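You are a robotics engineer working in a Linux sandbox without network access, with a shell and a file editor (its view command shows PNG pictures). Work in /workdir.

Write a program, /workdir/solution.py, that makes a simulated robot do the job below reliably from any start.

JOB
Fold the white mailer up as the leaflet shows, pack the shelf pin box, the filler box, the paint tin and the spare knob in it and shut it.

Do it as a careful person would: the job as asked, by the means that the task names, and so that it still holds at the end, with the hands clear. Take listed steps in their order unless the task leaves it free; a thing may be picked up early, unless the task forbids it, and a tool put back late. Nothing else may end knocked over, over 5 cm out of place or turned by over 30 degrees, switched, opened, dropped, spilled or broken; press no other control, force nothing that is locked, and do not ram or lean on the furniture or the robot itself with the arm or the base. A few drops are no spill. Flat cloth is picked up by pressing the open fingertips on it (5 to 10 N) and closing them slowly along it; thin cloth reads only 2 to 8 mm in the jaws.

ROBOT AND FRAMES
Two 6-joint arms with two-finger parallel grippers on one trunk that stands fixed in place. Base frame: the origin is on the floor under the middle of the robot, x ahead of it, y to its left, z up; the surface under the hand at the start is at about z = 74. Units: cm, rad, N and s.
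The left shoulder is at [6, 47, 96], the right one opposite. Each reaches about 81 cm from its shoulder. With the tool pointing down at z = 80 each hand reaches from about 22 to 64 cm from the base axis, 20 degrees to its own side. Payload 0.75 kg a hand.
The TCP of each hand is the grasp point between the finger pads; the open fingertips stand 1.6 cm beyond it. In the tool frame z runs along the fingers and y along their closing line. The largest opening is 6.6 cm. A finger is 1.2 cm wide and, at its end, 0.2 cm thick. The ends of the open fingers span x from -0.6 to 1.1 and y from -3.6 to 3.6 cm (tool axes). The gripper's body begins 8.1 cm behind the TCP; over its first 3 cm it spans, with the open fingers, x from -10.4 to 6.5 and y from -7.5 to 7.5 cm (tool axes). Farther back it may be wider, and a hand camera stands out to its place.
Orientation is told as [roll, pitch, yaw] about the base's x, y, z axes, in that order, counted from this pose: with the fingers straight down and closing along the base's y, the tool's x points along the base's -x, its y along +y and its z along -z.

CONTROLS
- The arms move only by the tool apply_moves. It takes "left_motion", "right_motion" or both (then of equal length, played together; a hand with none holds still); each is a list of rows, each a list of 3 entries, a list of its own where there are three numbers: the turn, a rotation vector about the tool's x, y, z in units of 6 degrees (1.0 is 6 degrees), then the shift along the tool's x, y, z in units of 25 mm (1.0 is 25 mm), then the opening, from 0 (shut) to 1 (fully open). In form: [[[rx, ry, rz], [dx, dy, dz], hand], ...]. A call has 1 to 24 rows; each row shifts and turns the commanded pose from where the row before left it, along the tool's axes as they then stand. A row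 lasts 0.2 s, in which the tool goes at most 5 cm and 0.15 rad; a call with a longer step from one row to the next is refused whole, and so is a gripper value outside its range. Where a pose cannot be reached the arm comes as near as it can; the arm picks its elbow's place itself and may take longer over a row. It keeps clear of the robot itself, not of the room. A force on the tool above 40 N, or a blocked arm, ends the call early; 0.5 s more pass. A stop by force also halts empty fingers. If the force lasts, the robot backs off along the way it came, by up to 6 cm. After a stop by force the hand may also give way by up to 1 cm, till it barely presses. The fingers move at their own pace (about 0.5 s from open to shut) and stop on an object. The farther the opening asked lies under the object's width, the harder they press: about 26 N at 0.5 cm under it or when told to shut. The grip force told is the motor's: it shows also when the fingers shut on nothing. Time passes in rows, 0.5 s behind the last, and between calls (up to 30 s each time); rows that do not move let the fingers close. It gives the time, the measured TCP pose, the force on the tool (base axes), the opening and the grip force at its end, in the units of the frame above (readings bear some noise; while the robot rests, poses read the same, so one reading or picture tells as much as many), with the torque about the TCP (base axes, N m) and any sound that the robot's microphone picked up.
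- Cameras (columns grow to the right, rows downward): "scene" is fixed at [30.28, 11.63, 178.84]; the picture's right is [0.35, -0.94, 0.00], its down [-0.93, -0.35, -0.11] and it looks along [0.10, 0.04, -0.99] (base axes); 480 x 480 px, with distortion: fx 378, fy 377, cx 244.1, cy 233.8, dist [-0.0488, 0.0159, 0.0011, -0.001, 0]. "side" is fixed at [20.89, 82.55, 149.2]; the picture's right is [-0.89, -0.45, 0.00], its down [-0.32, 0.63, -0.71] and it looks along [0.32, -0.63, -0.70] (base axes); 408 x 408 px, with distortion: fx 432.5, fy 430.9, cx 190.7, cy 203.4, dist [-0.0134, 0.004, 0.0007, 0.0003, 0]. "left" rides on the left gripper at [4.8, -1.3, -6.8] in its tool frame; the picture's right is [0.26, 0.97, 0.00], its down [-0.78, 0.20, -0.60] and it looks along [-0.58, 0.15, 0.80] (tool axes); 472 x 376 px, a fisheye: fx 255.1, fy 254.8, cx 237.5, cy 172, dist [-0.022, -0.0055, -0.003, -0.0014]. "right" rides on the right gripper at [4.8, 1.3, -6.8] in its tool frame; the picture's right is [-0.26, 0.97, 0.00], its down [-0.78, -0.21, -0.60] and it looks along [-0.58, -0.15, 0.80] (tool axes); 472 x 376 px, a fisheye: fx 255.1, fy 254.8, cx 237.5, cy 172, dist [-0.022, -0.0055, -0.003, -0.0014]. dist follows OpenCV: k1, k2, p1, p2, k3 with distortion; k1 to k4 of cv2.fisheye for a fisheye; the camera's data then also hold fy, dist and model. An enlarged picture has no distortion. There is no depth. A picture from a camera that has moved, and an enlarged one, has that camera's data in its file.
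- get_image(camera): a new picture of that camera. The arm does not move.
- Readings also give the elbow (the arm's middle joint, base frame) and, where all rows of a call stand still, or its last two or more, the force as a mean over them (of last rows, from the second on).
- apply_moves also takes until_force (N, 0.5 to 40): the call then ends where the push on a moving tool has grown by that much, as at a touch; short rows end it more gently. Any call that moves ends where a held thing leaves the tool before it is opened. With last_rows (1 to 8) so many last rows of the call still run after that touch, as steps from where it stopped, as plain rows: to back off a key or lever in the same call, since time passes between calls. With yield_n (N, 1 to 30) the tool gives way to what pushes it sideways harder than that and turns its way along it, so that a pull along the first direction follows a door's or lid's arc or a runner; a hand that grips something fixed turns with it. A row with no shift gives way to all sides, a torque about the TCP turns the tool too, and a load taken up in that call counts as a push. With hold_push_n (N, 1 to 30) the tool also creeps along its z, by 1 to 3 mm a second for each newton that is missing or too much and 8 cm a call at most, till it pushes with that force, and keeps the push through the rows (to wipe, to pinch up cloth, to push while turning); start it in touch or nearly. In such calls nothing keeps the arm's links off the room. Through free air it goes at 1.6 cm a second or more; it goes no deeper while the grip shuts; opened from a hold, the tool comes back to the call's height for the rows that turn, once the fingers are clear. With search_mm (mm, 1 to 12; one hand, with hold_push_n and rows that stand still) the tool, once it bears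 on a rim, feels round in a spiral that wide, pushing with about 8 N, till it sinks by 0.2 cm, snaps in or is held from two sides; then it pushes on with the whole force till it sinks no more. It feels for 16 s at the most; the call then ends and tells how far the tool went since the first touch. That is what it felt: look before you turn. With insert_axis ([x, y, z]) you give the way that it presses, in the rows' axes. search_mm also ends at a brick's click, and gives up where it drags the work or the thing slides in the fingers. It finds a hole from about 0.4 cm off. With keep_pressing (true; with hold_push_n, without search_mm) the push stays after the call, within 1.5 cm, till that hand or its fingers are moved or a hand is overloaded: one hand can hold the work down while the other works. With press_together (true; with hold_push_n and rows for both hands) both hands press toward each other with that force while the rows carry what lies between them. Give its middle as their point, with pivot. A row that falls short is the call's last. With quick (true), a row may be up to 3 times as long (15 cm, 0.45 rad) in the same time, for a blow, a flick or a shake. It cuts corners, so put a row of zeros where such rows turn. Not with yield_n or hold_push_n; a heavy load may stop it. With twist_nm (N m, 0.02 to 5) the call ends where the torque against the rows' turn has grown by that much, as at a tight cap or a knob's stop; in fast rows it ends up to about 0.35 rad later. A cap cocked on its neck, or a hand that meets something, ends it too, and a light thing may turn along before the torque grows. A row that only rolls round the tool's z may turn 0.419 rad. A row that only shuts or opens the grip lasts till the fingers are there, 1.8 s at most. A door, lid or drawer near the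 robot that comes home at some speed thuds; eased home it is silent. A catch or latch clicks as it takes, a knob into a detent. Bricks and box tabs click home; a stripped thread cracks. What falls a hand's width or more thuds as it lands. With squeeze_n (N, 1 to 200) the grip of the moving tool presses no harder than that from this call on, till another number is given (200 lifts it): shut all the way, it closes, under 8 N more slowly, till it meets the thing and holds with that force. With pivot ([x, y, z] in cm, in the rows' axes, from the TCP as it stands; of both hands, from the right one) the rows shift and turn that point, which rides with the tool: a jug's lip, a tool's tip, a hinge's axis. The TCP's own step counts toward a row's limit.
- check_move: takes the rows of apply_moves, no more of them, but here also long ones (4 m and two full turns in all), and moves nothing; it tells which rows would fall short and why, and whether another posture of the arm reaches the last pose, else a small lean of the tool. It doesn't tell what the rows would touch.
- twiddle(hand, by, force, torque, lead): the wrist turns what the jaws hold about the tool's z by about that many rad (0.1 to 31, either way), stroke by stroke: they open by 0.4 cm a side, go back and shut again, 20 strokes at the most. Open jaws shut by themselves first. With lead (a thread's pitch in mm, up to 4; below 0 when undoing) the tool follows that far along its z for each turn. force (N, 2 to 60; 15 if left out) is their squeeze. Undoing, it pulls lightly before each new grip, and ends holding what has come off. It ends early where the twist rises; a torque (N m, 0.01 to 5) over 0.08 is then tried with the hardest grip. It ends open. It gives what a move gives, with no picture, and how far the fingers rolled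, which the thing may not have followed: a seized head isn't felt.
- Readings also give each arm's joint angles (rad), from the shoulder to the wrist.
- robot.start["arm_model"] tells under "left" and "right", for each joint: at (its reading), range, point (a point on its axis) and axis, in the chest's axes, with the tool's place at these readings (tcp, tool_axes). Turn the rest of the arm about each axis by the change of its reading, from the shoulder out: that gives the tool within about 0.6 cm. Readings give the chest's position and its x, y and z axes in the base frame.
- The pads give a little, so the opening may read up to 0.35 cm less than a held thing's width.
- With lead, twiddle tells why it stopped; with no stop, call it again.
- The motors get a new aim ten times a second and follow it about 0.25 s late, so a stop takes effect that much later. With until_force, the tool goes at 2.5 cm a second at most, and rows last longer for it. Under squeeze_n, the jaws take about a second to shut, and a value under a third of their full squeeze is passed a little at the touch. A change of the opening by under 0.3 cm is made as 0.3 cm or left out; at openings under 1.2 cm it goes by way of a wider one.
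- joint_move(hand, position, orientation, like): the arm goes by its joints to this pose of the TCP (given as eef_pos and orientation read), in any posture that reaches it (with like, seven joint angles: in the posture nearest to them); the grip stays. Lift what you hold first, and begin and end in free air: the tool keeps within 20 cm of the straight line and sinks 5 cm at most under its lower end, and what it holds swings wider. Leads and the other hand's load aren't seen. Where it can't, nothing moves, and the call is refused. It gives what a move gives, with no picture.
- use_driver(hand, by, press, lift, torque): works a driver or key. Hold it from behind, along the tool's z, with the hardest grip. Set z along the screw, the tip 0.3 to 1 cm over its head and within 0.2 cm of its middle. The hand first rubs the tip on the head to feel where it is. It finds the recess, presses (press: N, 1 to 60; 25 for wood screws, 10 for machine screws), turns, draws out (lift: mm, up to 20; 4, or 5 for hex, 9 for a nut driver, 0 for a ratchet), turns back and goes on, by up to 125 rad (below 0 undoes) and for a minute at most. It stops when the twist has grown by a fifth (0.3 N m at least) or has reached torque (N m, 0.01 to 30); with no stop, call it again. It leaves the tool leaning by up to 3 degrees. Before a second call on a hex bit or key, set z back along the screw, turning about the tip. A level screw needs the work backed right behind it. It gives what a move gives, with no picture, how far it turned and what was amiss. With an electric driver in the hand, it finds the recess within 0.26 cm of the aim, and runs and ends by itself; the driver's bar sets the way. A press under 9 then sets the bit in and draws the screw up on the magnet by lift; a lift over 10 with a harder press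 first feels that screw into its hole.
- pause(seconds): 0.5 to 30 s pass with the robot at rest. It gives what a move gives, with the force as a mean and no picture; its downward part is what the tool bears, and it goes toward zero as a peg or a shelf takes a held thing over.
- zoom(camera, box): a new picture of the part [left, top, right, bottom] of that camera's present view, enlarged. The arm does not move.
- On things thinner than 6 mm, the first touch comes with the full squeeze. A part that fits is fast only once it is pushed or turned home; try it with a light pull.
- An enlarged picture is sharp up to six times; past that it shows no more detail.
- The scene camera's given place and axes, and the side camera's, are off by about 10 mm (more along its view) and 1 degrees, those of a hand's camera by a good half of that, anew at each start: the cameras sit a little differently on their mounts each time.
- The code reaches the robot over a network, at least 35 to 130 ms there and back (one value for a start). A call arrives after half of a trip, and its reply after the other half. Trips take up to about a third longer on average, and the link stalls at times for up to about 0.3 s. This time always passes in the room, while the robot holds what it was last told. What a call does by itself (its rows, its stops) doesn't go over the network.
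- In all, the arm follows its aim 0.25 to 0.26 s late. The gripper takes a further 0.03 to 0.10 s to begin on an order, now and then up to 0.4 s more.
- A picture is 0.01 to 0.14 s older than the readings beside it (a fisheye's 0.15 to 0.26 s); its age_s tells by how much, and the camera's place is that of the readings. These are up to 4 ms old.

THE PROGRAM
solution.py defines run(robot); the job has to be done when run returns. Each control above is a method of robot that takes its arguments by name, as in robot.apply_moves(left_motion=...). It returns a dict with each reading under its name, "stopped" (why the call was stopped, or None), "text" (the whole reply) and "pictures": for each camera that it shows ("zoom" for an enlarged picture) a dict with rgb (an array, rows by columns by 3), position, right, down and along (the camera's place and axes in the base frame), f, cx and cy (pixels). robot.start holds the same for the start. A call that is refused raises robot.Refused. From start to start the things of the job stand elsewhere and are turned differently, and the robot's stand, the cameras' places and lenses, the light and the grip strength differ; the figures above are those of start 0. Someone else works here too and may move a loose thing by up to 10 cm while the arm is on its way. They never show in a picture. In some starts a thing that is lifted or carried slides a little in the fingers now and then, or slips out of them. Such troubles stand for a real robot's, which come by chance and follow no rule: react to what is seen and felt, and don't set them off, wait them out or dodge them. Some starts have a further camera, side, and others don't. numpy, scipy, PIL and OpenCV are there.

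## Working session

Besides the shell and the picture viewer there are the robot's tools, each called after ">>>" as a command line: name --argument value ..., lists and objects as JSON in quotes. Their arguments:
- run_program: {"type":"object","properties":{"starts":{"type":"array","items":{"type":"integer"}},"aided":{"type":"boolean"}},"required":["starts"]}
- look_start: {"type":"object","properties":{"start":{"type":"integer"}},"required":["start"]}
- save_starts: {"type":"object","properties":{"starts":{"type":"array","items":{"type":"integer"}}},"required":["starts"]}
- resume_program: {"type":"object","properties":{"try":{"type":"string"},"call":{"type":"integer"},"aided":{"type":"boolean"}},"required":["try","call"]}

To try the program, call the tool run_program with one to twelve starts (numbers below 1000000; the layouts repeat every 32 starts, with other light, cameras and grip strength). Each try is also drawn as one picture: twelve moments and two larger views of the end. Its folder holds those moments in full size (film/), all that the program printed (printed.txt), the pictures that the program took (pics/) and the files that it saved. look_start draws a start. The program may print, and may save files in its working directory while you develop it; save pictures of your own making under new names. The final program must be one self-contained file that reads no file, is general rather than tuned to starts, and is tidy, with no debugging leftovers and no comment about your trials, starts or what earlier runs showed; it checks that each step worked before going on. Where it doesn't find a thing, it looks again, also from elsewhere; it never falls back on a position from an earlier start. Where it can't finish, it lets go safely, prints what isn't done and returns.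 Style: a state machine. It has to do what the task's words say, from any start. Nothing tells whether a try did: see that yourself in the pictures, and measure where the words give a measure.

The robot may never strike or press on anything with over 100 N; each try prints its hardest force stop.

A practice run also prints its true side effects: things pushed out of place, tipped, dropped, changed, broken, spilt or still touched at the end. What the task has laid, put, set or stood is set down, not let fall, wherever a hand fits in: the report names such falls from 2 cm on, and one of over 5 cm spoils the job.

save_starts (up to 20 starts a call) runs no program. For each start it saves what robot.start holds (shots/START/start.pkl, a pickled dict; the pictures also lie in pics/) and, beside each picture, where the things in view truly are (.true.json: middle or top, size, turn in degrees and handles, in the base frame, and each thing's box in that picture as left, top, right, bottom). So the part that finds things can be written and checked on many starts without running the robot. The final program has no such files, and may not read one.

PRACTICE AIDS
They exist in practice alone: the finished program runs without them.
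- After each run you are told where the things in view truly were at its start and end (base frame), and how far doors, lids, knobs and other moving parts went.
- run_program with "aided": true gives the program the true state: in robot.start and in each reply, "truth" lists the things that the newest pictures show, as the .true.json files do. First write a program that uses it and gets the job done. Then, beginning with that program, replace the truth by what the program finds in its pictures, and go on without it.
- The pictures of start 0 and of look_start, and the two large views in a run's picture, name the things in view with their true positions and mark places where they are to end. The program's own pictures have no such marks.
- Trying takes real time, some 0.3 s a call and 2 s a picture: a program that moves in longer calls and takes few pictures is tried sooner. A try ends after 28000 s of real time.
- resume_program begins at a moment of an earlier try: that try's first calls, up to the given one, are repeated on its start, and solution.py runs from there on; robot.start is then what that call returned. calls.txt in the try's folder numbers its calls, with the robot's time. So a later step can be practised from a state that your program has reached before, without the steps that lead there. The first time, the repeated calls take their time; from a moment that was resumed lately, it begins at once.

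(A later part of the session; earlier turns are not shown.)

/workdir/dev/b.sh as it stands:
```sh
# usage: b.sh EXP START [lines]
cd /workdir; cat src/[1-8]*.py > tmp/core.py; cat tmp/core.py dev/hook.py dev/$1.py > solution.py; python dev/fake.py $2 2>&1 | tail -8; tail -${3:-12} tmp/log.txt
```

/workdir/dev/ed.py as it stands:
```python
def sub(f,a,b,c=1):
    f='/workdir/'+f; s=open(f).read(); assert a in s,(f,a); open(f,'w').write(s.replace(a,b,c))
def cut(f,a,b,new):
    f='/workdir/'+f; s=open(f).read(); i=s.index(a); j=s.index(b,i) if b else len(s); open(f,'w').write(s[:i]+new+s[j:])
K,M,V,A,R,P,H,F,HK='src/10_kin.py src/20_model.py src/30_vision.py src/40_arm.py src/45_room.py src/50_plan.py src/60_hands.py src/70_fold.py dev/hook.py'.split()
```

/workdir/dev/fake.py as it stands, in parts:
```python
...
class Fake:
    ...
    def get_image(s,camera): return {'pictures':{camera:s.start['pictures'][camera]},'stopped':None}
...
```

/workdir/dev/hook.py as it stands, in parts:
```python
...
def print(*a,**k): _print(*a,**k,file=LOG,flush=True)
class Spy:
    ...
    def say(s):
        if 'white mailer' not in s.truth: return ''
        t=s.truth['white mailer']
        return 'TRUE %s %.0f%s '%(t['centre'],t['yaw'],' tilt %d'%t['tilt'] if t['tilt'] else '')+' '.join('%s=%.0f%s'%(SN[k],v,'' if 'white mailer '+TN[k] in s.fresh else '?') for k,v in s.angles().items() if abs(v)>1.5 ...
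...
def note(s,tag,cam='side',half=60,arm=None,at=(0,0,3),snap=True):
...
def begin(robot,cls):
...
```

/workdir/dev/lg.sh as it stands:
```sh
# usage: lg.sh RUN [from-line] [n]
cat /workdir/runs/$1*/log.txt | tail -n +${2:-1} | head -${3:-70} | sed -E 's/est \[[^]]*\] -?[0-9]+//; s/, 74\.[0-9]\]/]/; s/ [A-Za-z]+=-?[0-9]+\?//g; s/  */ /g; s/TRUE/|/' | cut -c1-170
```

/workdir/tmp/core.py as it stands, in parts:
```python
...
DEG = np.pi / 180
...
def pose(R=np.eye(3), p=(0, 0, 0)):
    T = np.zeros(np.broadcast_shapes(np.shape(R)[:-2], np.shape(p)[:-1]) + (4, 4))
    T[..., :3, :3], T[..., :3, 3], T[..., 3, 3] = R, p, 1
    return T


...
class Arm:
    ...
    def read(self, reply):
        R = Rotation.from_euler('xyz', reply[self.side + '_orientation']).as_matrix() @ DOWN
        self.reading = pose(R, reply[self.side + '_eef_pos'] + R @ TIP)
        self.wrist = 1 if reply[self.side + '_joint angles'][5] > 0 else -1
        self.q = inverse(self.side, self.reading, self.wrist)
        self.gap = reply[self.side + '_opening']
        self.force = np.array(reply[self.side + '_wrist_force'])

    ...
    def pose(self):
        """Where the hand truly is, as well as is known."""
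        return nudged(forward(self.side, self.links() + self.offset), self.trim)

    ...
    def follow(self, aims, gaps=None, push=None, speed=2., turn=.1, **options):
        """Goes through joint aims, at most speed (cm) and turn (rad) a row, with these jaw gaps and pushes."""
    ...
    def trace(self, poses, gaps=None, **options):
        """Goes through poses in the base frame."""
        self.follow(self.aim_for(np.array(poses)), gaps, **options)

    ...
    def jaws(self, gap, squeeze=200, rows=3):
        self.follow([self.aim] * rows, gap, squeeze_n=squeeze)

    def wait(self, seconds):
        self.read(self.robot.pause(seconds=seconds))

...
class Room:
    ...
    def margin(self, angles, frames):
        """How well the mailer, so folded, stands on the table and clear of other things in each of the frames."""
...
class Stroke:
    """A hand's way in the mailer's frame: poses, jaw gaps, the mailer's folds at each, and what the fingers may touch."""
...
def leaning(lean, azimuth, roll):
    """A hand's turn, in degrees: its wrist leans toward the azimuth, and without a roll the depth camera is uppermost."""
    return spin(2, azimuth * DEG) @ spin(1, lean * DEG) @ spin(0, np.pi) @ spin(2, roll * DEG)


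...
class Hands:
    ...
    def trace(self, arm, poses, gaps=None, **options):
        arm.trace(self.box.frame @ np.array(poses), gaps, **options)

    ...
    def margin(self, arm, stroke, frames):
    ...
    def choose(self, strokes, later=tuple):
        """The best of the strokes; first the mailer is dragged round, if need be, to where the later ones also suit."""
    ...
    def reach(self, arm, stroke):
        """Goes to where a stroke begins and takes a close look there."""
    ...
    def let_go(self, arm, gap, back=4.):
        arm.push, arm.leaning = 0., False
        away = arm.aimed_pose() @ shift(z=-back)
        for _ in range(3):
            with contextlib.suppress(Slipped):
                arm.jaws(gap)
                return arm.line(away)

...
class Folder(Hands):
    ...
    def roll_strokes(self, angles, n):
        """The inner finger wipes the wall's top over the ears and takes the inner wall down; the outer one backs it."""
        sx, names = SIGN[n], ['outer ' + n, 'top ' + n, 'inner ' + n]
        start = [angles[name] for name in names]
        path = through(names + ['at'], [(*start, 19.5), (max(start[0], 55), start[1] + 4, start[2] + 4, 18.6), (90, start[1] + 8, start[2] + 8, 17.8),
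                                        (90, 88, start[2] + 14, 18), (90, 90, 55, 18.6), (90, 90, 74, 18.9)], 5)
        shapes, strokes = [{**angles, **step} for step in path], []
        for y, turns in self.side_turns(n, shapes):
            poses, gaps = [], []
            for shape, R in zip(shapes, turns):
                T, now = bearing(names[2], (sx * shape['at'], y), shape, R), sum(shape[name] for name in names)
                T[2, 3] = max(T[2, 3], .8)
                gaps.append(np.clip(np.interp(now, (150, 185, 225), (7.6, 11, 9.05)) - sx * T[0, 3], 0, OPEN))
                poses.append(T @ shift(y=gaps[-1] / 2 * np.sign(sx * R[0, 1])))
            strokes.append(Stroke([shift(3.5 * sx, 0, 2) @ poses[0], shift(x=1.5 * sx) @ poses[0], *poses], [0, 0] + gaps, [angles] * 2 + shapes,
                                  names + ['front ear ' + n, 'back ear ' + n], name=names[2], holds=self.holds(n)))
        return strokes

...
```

>>> resume_program --try "039_start29" --call 318 --aided true

```text
start 29: the program ran to its end; ended at 851 s after 145 calls; force stops 0; side effects: spares left inner is still touched; picture: runs/044_start29/film.png
truly, at the start (base frame, cm): white mailer middle [46.4, 25.6, 74.1], turned -66.0 degrees; shelf pin box middle [46.0, -19.1, 75.4], turned 152.0 degrees; white mailer inside top [46.8, 25.8, 74.3], turned -66.0 degrees; filler box middle [39.9, -14.3, 75.3], turned -125.0 degrees; paint tin middle [51.1, -10.9, 75.5], turned 148.0 degrees; spare knob middle [44.9, -6.6, 75.5], turned 148.0 degrees; white mailer front wall middle [38.9, 22.2, 74.1], turned to 0.0 degrees (shut 90.0, open 0.0); white mailer right front ear middle [43.4, 12.3, 74.1], turned to -0.0 degrees (shut 90.0, open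 0.0); white mailer right outer wall middle [51.3, 14.9, 74.1], turned to -0.0 degrees (shut 90.0, open 0.0); white mailer left front ear middle [34.5, 32.1, 74.1], turned to -0.0 degrees (shut 90.0, open 0.0); white mailer right wall top middle [52.6, 11.9, 74.1], turned to 0.0 degrees (shut 90.0, open 0.0); white mailer left outer wall middle [41.6, 36.3, 74.1], turned to -0.0 degrees (shut 90.0, open 0.0); white mailer back wall middle [54.0, 29.0, 74.1], turned to -0.0 degrees (shut 90.0, open 0.0); white mailer right inner wall middle [53.9, 9.0, 74.1], turned to 0.0 degrees (shut 90.0, open 0.0); white mailer right back ear middle [58.3, 19.1, 74.1], turned to 0.0 degrees (shut 90.0, open 0.0); shallow blue tray middle [45.4, -13.0, 74.7], turned 148.0 degrees
truly, at the end (base frame, cm): white mailer middle [41.8, 21.7, 74.2], turned 70.0 degrees; shelf pin box middle [46.0, -19.1, 75.4], turned 152.0 degrees; white mailer inside top [41.4, 21.8, 74.3], turned 70.0 degrees; filler box middle [39.9, -14.3, 75.3], turned -125.0 degrees; paint tin middle [51.1, -10.9, 75.5], turned 148.0 degrees; spare knob middle [44.9, -6.6, 75.5], turned 148.0 degrees; white mailer left inner wall middle [35.7, 4.6, 74.1], turned to 0.2 degrees (shut 90.0, open 0.0); white mailer left wall top middle [36.8, 7.5, 74.1], turned to -0.1 degrees (shut 90.0, open 0.0); white mailer left outer wall middle [37.9, 10.6, 74.2], turned to -0.2 degrees (shut 90.0, open 0.0); white mailer left back ear middle [32.8, 13.3, 76.9], turned to 5.4 degrees (shut 90.0, open 0.0); white mailer left front ear middle [43.5, 9.6, 76.9], turned to 4.7 degrees (shut 90.0, open 0.0); white mailer tuck flap middle [33.8, 24.5, 92.7], turned to -0.0 degrees (shut 90.0, open 0.0); white mailer lid middle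 [35.0, 24.1, 85.0], turned to 0.7 degrees (shut 90.0, open 0.0); white mailer left lid wing middle [31.7, 14.8, 85.1], turned to 1.3 degrees (shut 90.0, open 0.0); white mailer front wall middle [47.3, 19.7, 77.0], turned to 81.0 degrees (shut 90.0, open 0.0); white mailer right lid wing middle [38.3, 33.3, 85.1], turned to 1.1 degrees (shut 90.0, open 0.0)
truly, parts that move: white mailer front wall turns from 90 (shut) to 0 (open) degrees: 0 at the start, 0 to 138.5 on the way, 81 at the end; white mailer right front ear turns from 90 (shut) to 0 (open) degrees: -0 at the start, -1.4 to 158.1 on the way, 88.6 at the end; white mailer right outer wall turns from 90 (shut) to 0 (open) degrees: -0 at the start, -0 to 93.8 on the way, 51.4 at the end; white mailer left front ear turns from 90 (shut) to 0 (open) degrees: -0 at the start, -5.3 to 9.1 on the way, 4.7 at the end; white mailer right wall top turns from 90 (shut) to 0 (open) degrees: 0 at the start, 0 to 68.2 on the way, 35.6 at the end; white mailer left outer wall turns from 90 (shut) to 0 (open) degrees: -0 at the start, -0.5 to 3.1 on the way, -0.2 at the end; white mailer back wall turns from 90 (shut) to 0 (open) degrees: -0 at the start, -0 to 138.1 on the way, 77.8 at the end; white mailer right inner wall turns from 90 (shut) to 0 (open) degrees: 0 at the start, 0 to 121.6 on the way, 68.8 at the end
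```

```bash
cd /workdir && sh dev/lg.sh 044 3 70 | sed -E 's/ feL=[0-9]+ beL=[0-9]+//; s/ (feL|beL)=[0-9] / /'
```

```text
bend front ear L 1
 look14l 0.80/83 | [54.3, 63.1] 68 F=80 B=79
 pinched@17 gap 0.20 Fz 2 | [54.3, 63.1] 68 F=80 B=79
 peak@21 gap 0.49 Fz 13 | [53.1, 62.8] 72 F=138 B=77 feL=-5 oL=2
 look25l 0.76/88 B=79 | [54.1, 63.0] 67 F=82 B=72
 with truth True 0.88
bend back ear L 1
 look28l 0.86/133 | [54.1, 63.0] 67 F=82 B=72
 pinched@31 gap 0.20 Fz 4 | [54.1, 63.0] 67 F=82 B=72
 peak@35 gap 0.54 Fz 18 | [54.3, 62.2] 63 tilt 3 F=82 B=138 beL=-4 oL=3
 look39l 0.85/107 B=87 | [53.2, 63.7] 70 F=80 B=80
 with truth True 0.90
drag by front to [42. 30. 70.]
 look44l 0.74/83 | [53.2, 63.7] 70 F=80 B=80
 look51l 0.75/62 F=80 B=80 | [42.3, 29.8] 71 F=77 B=76
ear back ear R 1
 look57r 0.69/135 | [42.3, 29.8] 71
 held@60 gap 6.59 Fz 19 | [42.3, 29.8] 71
 look61l 0.87/31 | [42.3, 29.8] 71
 peak@64 gap 0.00 Fz -4 | [42.4, 29.8] 71 F=77 B=72 beR=151
 look66l 0.76/100 | [42.4, 29.8] 71 beR=88
ear front ear R 1
 look69l 0.91/58 | [42.4, 29.8] 71 F=77
 peak@72 gap 0.00 Fz -5 | [42.2, 29.9] 71 F=74 feR=158 beR=88
 look74l 0.79/83 | [42.2, 29.9] 71 feR=93 beR=88
tilt 1
 look81l 0.75/90 | [42.4, 30.2] 71 F=74 B=72 feR=93 beR=88
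 pinched@84 gap 0.20 Fz 4 | [42.3, 30.4] 72 F=91 B=71 feR=92 beR=88
 peak@87 gap 0.20 Fz 2 | [43.3, 33.3, 81.1] 71 tilt 49 F=91 B=71 feR=92 beR=88 oR=46 tR=2
 look91l 0.78/97 | [42.2, 29.9] 71 F=83 B=71 feR=92 beR=88 oR=23
nudge 1
 look94l FAIL 0.54/49 | [42.2, 29.9] 71 B=71 feR=92 beR=88 oR=23
 with truth False 0.55
 peak@97 gap 0.00 Fz -1 | [45.3, 29.5] 57 F=82 B=91 L=2 feR=92 beR=88 oR=23
 look99l FAIL 0.13/10 B=85 | [45.3, 29.5] 57 B=81 feR=92 beR=88 oR=23
 with truth True 0.64
drag by front to [42. 22. 70.]
 look102l 0.61/58 | [45.3, 29.5] 57 F=82 B=81 feR=92 beR=88 oR=23
 look108l 0.65/66 | [41.8, 21.6] 70 F=81 B=78 feR=92 beR=88 oR=22
roll 1
 look115r 0.68/123 | [41.8, 21.6] 70 feR=92 oR=22
 held@118 gap 6.54 Fz 20 | [41.8, 21.6] 70 feR=92 oR=22
 look119l 0.73/87 | [41.8, 21.6] 70 feR=92 oR=22
 roll 36/3/3@121 gap 0.00 Fz -4 | [41.8, 21.6] 70 tilt 1 feR=92 beR=88 oR=36 tR=3 iR=3
 roll 64/6/6@123 gap 0.00 Fz -3 | [41.8, 21.6] 70 tilt 2 feR=92 beR=88 oR=60 tR=7 iR=6
 roll 90/9/9@125 gap 0.00 Fz -4 | [41.8, 21.6] 70 tilt 3 oL=3 feR=92 beR=91 oR=91 tR=5 iR=4
 roll 90/39/11@127 gap 1.00 Fz -2 | [41.8, 21.6] 70 tilt 1 feR=121 beR=108 oR=94 tR=19 iR=11
 roll 90/68/14@129 gap 4.12 Fz 3 | [41.8, 21.6] 70 F=81 feR=111 beR=104 oR=93 tR=66 iR=12
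 roll 90/88/25@131 gap 4.58 Fz 6 | [41.8, 21.6] 70 F=81 feR=93 beR=98 oR=90 tR=68 iR=44
 roll 90/90/50@133 gap 3.02 Fz 7 | [41.8, 21.6] 70 F=81 feR=94 beR=96 oR=91 tR=63 iR=76
 roll 90/90/74@135 gap 2.52 Fz 6 | [41.8, 21.6] 70 F=81 feR=93 beR=93 oR=91 tR=59 iR=96
 squeezed@138 gap 0.81 Fz -2 | [41.8, 21.6] 70 F=81 feR=90 beR=90 oR=90 tR=58 iR=122
 pushed@140 gap 0.81 Fz 5 | [41.8, 21.6] 70 F=81 feR=90 beR=90 oR=90 tR=58 iR=121
 look143l 0.72/44 oR=90 tR=90 iR=90 | [41.8, 21.7] 70 feR=89 beR=87 oR=51 tR=36 iR=69
 with truth True 0.90
 look145l 0.71/109 | [41.8, 21.7] 70 F=81
```

View /workdir/runs/044_start29/m.png

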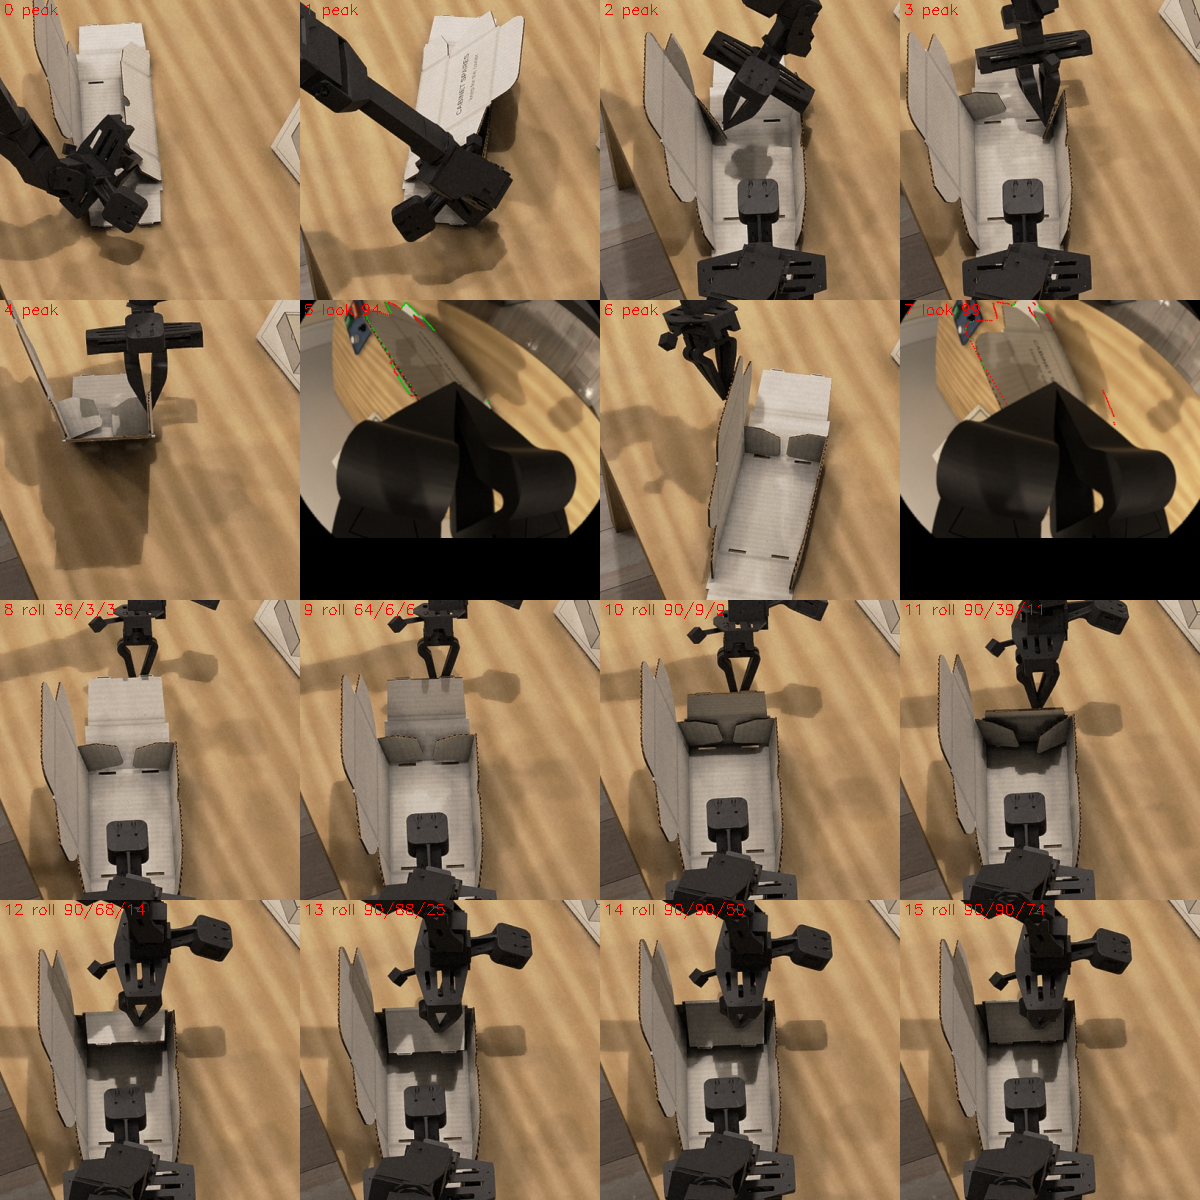

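```bash
cd /workdir
python - <<'E'
exec(open('/workdir/dev/ed.py').read())
sub(F,"(90, 88, start[2] + 14, 18), (90, 90, 55, 18.6), (90, 90, 74, 18.9)], 5)","(90, 88, min(start[2] + 14, 72), 18), (90, 90, max(start[2], 55), 18.6), (90, 90, 74, 18.9)], 5)")
E
cat > dev/e4.py <<'E'
exec_later=None
def ridge_poses(sx,y,roll,leans):
    P=[];G=[]
    for f in leans:
        R=leaning(-f,90-90*sx,roll*sx); c=np.array([sx*np.cos(f*DEG),0,np.sin(f*DEG)]); tip=np.array([sx*7.9,y,3.4])
        g=(np.array([sx*8.95,y,6.35])-tip)@c; P.append(pose(R,tip+c*g/2)); G.append(g)
    return np.array(P),np.array(G)
def run(robot):
    j=begin(robot,Folder); arm=j.left
    S=j.roll_strokes(j.box.angles,'R')[:1]; s=S[0]; P,G=ridge_poses(1,-1.5,-90,np.linspace(0,52,9))
    print('ridge margin',j.margin(arm,Stroke(P,G,j.box.angles),j.box.frame))
    s=j.choose(S); j.reach(arm,s)
    for part in np.array_split(np.arange(len(s.poses)),3):
        j.trace(arm,s.poses[part],s.gaps[part],speed=.7); j.note('roll')
    j.trace(arm,P[:1],G[:1]+.5,speed=.4); j.note('in')
    j.trace(arm,P,G+.1,speed=.5); j.note('leaned')
    for push in(8,16,24):
        arm.follow([arm.aim]*3,push=push); arm.wait(6); j.note('push%d'%push); j.robot.get_image(camera='scene'); print(j.robot.say())
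    arm.jaws(G[-1]-.8,10,6); arm.wait(3); j.note('squeeze')
    arm.follow([arm.aim]*3,push=0); j.let_go(arm,5,6); j.note('end')
E
export NOW='{"front wall":81,"back wall":78,"right front ear":89,"right back ear":87,"right outer wall":51,"right wall top":36,"right inner wall":69}' AT='[41.8,21.7,70]'; time sh dev/b.sh e4 29 18
```

```text
FAKE ok 26 calls 29.599999999999927
begin TRUE [41.8, 21.7, 74.1] 70 F=81 B=78 feR=89 beR=87 oR=51 tR=36 iR=69
ridge margin 0.34554466640749526
TRUE [41.8, 21.7, 74.1] 70 F=81 B=78 feR=89 beR=87 oR=51 tR=36 iR=69
TRUE [41.8, 21.7, 74.1] 70 F=81 B=78 feR=89 beR=87 oR=51 tR=36 iR=69
TRUE [41.8, 21.7, 74.1] 70 F=81 B=78 feR=89 beR=87 oR=51 tR=36 iR=69
real	0m2.083s
user	0m2.060s
sys	0m0.140s
```

>>> resume_program --try "044_start29" --call 463 --aided true

```text
start 29: the program crashed; ended at 897 s after 28 calls; force stops 1, the hardest at 40 N; side effects: spares right inner is still touched; spares left inner is still touched; picture: runs/045_start29/film.png
truly, at the start (base frame, cm): white mailer middle [46.4, 25.6, 74.1], turned -66.0 degrees; shelf pin box middle [46.0, -19.1, 75.4], turned 152.0 degrees; white mailer inside top [46.8, 25.8, 74.3], turned -66.0 degrees; filler box middle [39.9, -14.3, 75.3], turned -125.0 degrees; paint tin middle [51.1, -10.9, 75.5], turned 148.0 degrees; spare knob middle [44.9, -6.6, 75.5], turned 148.0 degrees; white mailer front wall middle [38.9, 22.2, 74.1], turned to 0.0 degrees (shut 90.0, open 0.0); white mailer right front ear middle [43.4, 12.3, 74.1], turned to -0.0 degrees (shut 90.0, open 0.0); white mailer right outer wall middle [51.3, 14.9, 74.1], turned to -0.0 degrees (shut 90.0, open 0.0); white mailer left front ear middle [34.5, 32.1, 74.1], turned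 to -0.0 degrees (shut 90.0, open 0.0); white mailer right wall top middle [52.6, 11.9, 74.1], turned to 0.0 degrees (shut 90.0, open 0.0); white mailer left outer wall middle [41.6, 36.3, 74.1], turned to -0.0 degrees (shut 90.0, open 0.0); white mailer back wall middle [54.0, 29.0, 74.1], turned to -0.0 degrees (shut 90.0, open 0.0); white mailer right inner wall middle [53.9, 9.0, 74.1], turned to 0.0 degrees (shut 90.0, open 0.0); white mailer right back ear middle [58.3, 19.1, 74.1], turned to 0.0 degrees (shut 90.0, open 0.0); shallow blue tray middle [45.4, -13.0, 74.7], turned 148.0 degrees
truly, at the end (base frame, cm): white mailer middle [41.9, 21.4, 74.1], turned 70.0 degrees; shelf pin box middle [46.0, -19.1, 75.4], turned 152.0 degrees; white mailer inside top [41.5, 21.6, 74.3], turned 70.0 degrees; filler box middle [39.9, -14.3, 75.3], turned -125.0 degrees; paint tin middle [51.1, -10.9, 75.5], turned 148.0 degrees; spare knob middle [44.9, -6.6, 75.5], turned 148.0 degrees; white mailer left inner wall middle [35.6, 4.3, 74.1], turned to -0.0 degrees (shut 90.0, open 0.0); white mailer right inner wall middle [45.5, 31.5, 79.4], turned to 72.6 degrees (shut 90.0, open 0.0); white mailer right front ear middle [48.1, 28.2, 77.3], turned to 88.6 degrees (shut 90.0, open 0.0); white mailer left wall top middle [36.7, 7.3, 74.1], turned to 0.0 degrees (shut 90.0, open 0.0); white mailer right wall top middle [46.4, 34.0, 78.1], turned to 49.4 degrees (shut 90.0, open 0.0); white mailer right outer wall middle [45.7, 31.9, 76.0], turned to 38.2 degrees (shut 90.0, open 0.0); white mailer right back ear middle [41.6, 30.9, 77.2], turned to 81.9 degrees (shut 90.0, open 0.0); white mailer left outer wall middle [37.8, 10.4, 74.1], turned to -0.0 degrees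 (shut 90.0, open 0.0); white mailer left front ear middle [43.4, 9.3, 76.9], turned to 4.7 degrees (shut 90.0, open 0.0); white mailer right lid wing middle [38.8, 33.0, 85.2], turned to 1.1 degrees (shut 90.0, open 0.0)
truly, parts that move: white mailer front wall turns from 90 (shut) to 0 (open) degrees: 0 at the start, 0 to 138.5 on the way, 81 at the end; white mailer right front ear turns from 90 (shut) to 0 (open) degrees: -0 at the start, -1.4 to 158.1 on the way, 88.6 at the end; white mailer right outer wall turns from 90 (shut) to 0 (open) degrees: -0 at the start, -0 to 93.8 on the way, 38.2 at the end; white mailer left front ear turns from 90 (shut) to 0 (open) degrees: -0 at the start, -5.3 to 9.1 on the way, 4.7 at the end; white mailer right wall top turns from 90 (shut) to 0 (open) degrees: 0 at the start, 0 to 68.2 on the way, 49.4 at the end; white mailer left outer wall turns from 90 (shut) to 0 (open) degrees: -0 at the start, -0.5 to 3.1 on the way, -0 at the end; white mailer back wall turns from 90 (shut) to 0 (open) degrees: -0 at the start, -0 to 138.1 on the way, 79.8 at the end; white mailer right inner wall turns from 90 (shut) to 0 (open) degrees: 0 at the start, 0 to 121.6 on the way, 72.6 at the end
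Traceback (most recent call last):
  File "solution.py", line 1603, in run
    j.trace(arm,s.poses[part],s.gaps[part],speed=.7); j.note('roll')
    ~~~~~~~^^^^^^^^^^^^^^^^^^^^^^^^^^^^^^^^^^^^^^^^^
  File "solution.py", line 1076, in trace
    arm.trace(self.box.frame @ np.array(poses), gaps, **options)
    ~~~~~~~~~^^^^^^^^^^^^^^^^^^^^^^^^^^^^^^^^^^^^^^^^^^^^^^^^^^^
  File "solution.py", line 672, in trace
    self.follow(self.aim_for(np.array(poses)), gaps, **options)
    ~~~~~~~~~~~^^^^^^^^^^^^^^^^^^^^^^^^^^^^^^^^^^^^^^^^^^^^^^^^
  File "solution.py", line 668, in follow
    raise (Slipped if 'left the tool' in reply['stopped'] else Trouble)(reply['stopped'])
<run_path>.Trouble: stopped in row 13 (left hand): the force on the tool passed its limit at 40 N (the readings are from after the stop); the commanded pose is now the measured one
```

```bash
cd /workdir && ls && wc -l src/*.py dev/*.py
```

```text
dev
log.txt
looks.pkl
pics
runs
shots
solution.py
src
start0
tmp
   203 src/10_kin.py
   127 src/20_model.py
   218 src/30_vision.py
   220 src/40_arm.py
    92 src/45_room.py
   123 src/50_plan.py
   342 src/60_hands.py
   173 src/70_fold.py
    22 dev/dbg.py
    16 dev/e1.py
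    46 dev/e2.py
    14 dev/e3.py
    20 dev/e4.py
     5 dev/ed.py
    37 dev/fake.py
    49 dev/fcal.py
    91 dev/hook.py
   185 dev/lib0.py
    96 dev/lib1.py
    15 dev/mont.py
    19 dev/probe.py
    13 dev/t1.py
     5 dev/t10.py
    14 dev/t11.py
    22 dev/t12.py
     7 dev/t13.py
    21 dev/t14.py
    22 dev/t15.py
    10 dev/t16.py
    13 dev/t17.py
    13 dev/t18.py
    16 dev/t2.py
    38 dev/t3.py
    22 dev/t4.py
    10 dev/t5.py
    11 dev/t6.py
    29 dev/t7.py
    19 dev/t8.py
    15 dev/t9.py
    14 dev/top.py
   158 dev/vis0.py
     8 dev/vl.py
  2593 total
```

```bash
cd /workdir && sh dev/lg.sh 045 0 80; cat dev/e4.py
```

```text
begin | [41.8, 21.6] 70 F=81 feL=5 beL=5
 look12l FAIL 0.31/77 B=0 feR=0 beR=0 iR=0 | [41.7, 21.4] 70 F=81 B=80 feL=5 feR=89 beR=87 iR=69
 with truth False 0.55
ridge margin 0.34205588716784274
 look18r 0.69/114 oR=-0 tR=-0 | [41.7, 21.4] 70 feL=5 beL=5 feR=89 oR=51 tR=36 iR=69
 with truth True 0.68
 held@21 gap 6.60 Fz 18 | [41.7, 21.4] 70 feL=5 beL=5 feR=89 beR=87 oR=51 tR=36 iR=69
 look22l FAIL 0.55/23 | [41.7, 21.4] 70 feL=5 beL=5 feR=89 beR=87 oR=51 tR=36 iR=69
 with truth False 0.56
 roll@25 gap 0.00 Fz -3 | [41.7, 21.4] 70 feL=5 feR=89 beR=87 oR=51 tR=36 iR=69
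 roll@27 gap 4.17 Fz 8 | [41.7, 21.4] 70 feL=5 feR=89 beR=88 oR=51 tR=42 iR=76
exec_later=None
def ridge_poses(sx,y,roll,leans):
    P=[];G=[]
    for f in leans:
        R=leaning(-f,90-90*sx,roll*sx); c=np.array([sx*np.cos(f*DEG),0,np.sin(f*DEG)]); tip=np.array([sx*7.9,y,3.4])
        g=(np.array([sx*8.95,y,6.35])-tip)@c; P.append(pose(R,tip+c*g/2)); G.append(g)
    return np.array(P),np.array(G)
def run(robot):
    j=begin(robot,Folder); arm=j.left
    S=j.roll_strokes(j.box.angles,'R')[:1]; s=S[0]; P,G=ridge_poses(1,-1.5,-90,np.linspace(0,52,9))
    print('ridge margin',j.margin(arm,Stroke(P,G,j.box.angles),j.box.frame))
    s=j.choose(S); j.reach(arm,s)
    for part in np.array_split(np.arange(len(s.poses)),3):
        j.trace(arm,s.poses[part],s.gaps[part],speed=.7); j.note('roll')
    j.trace(arm,P[:1],G[:1]+.5,speed=.4); j.note('in')
    j.trace(arm,P,G+.1,speed=.5); j.note('leaned')
    for push in(8,16,24):
        arm.follow([arm.aim]*3,push=push); arm.wait(6); j.note('push%d'%push); j.robot.get_image(camera='scene'); print(j.robot.say())
    arm.jaws(G[-1]-.8,10,6); arm.wait(3); j.note('squeeze')
    arm.follow([arm.aim]*3,push=0); j.let_go(arm,5,6); j.note('end')
```

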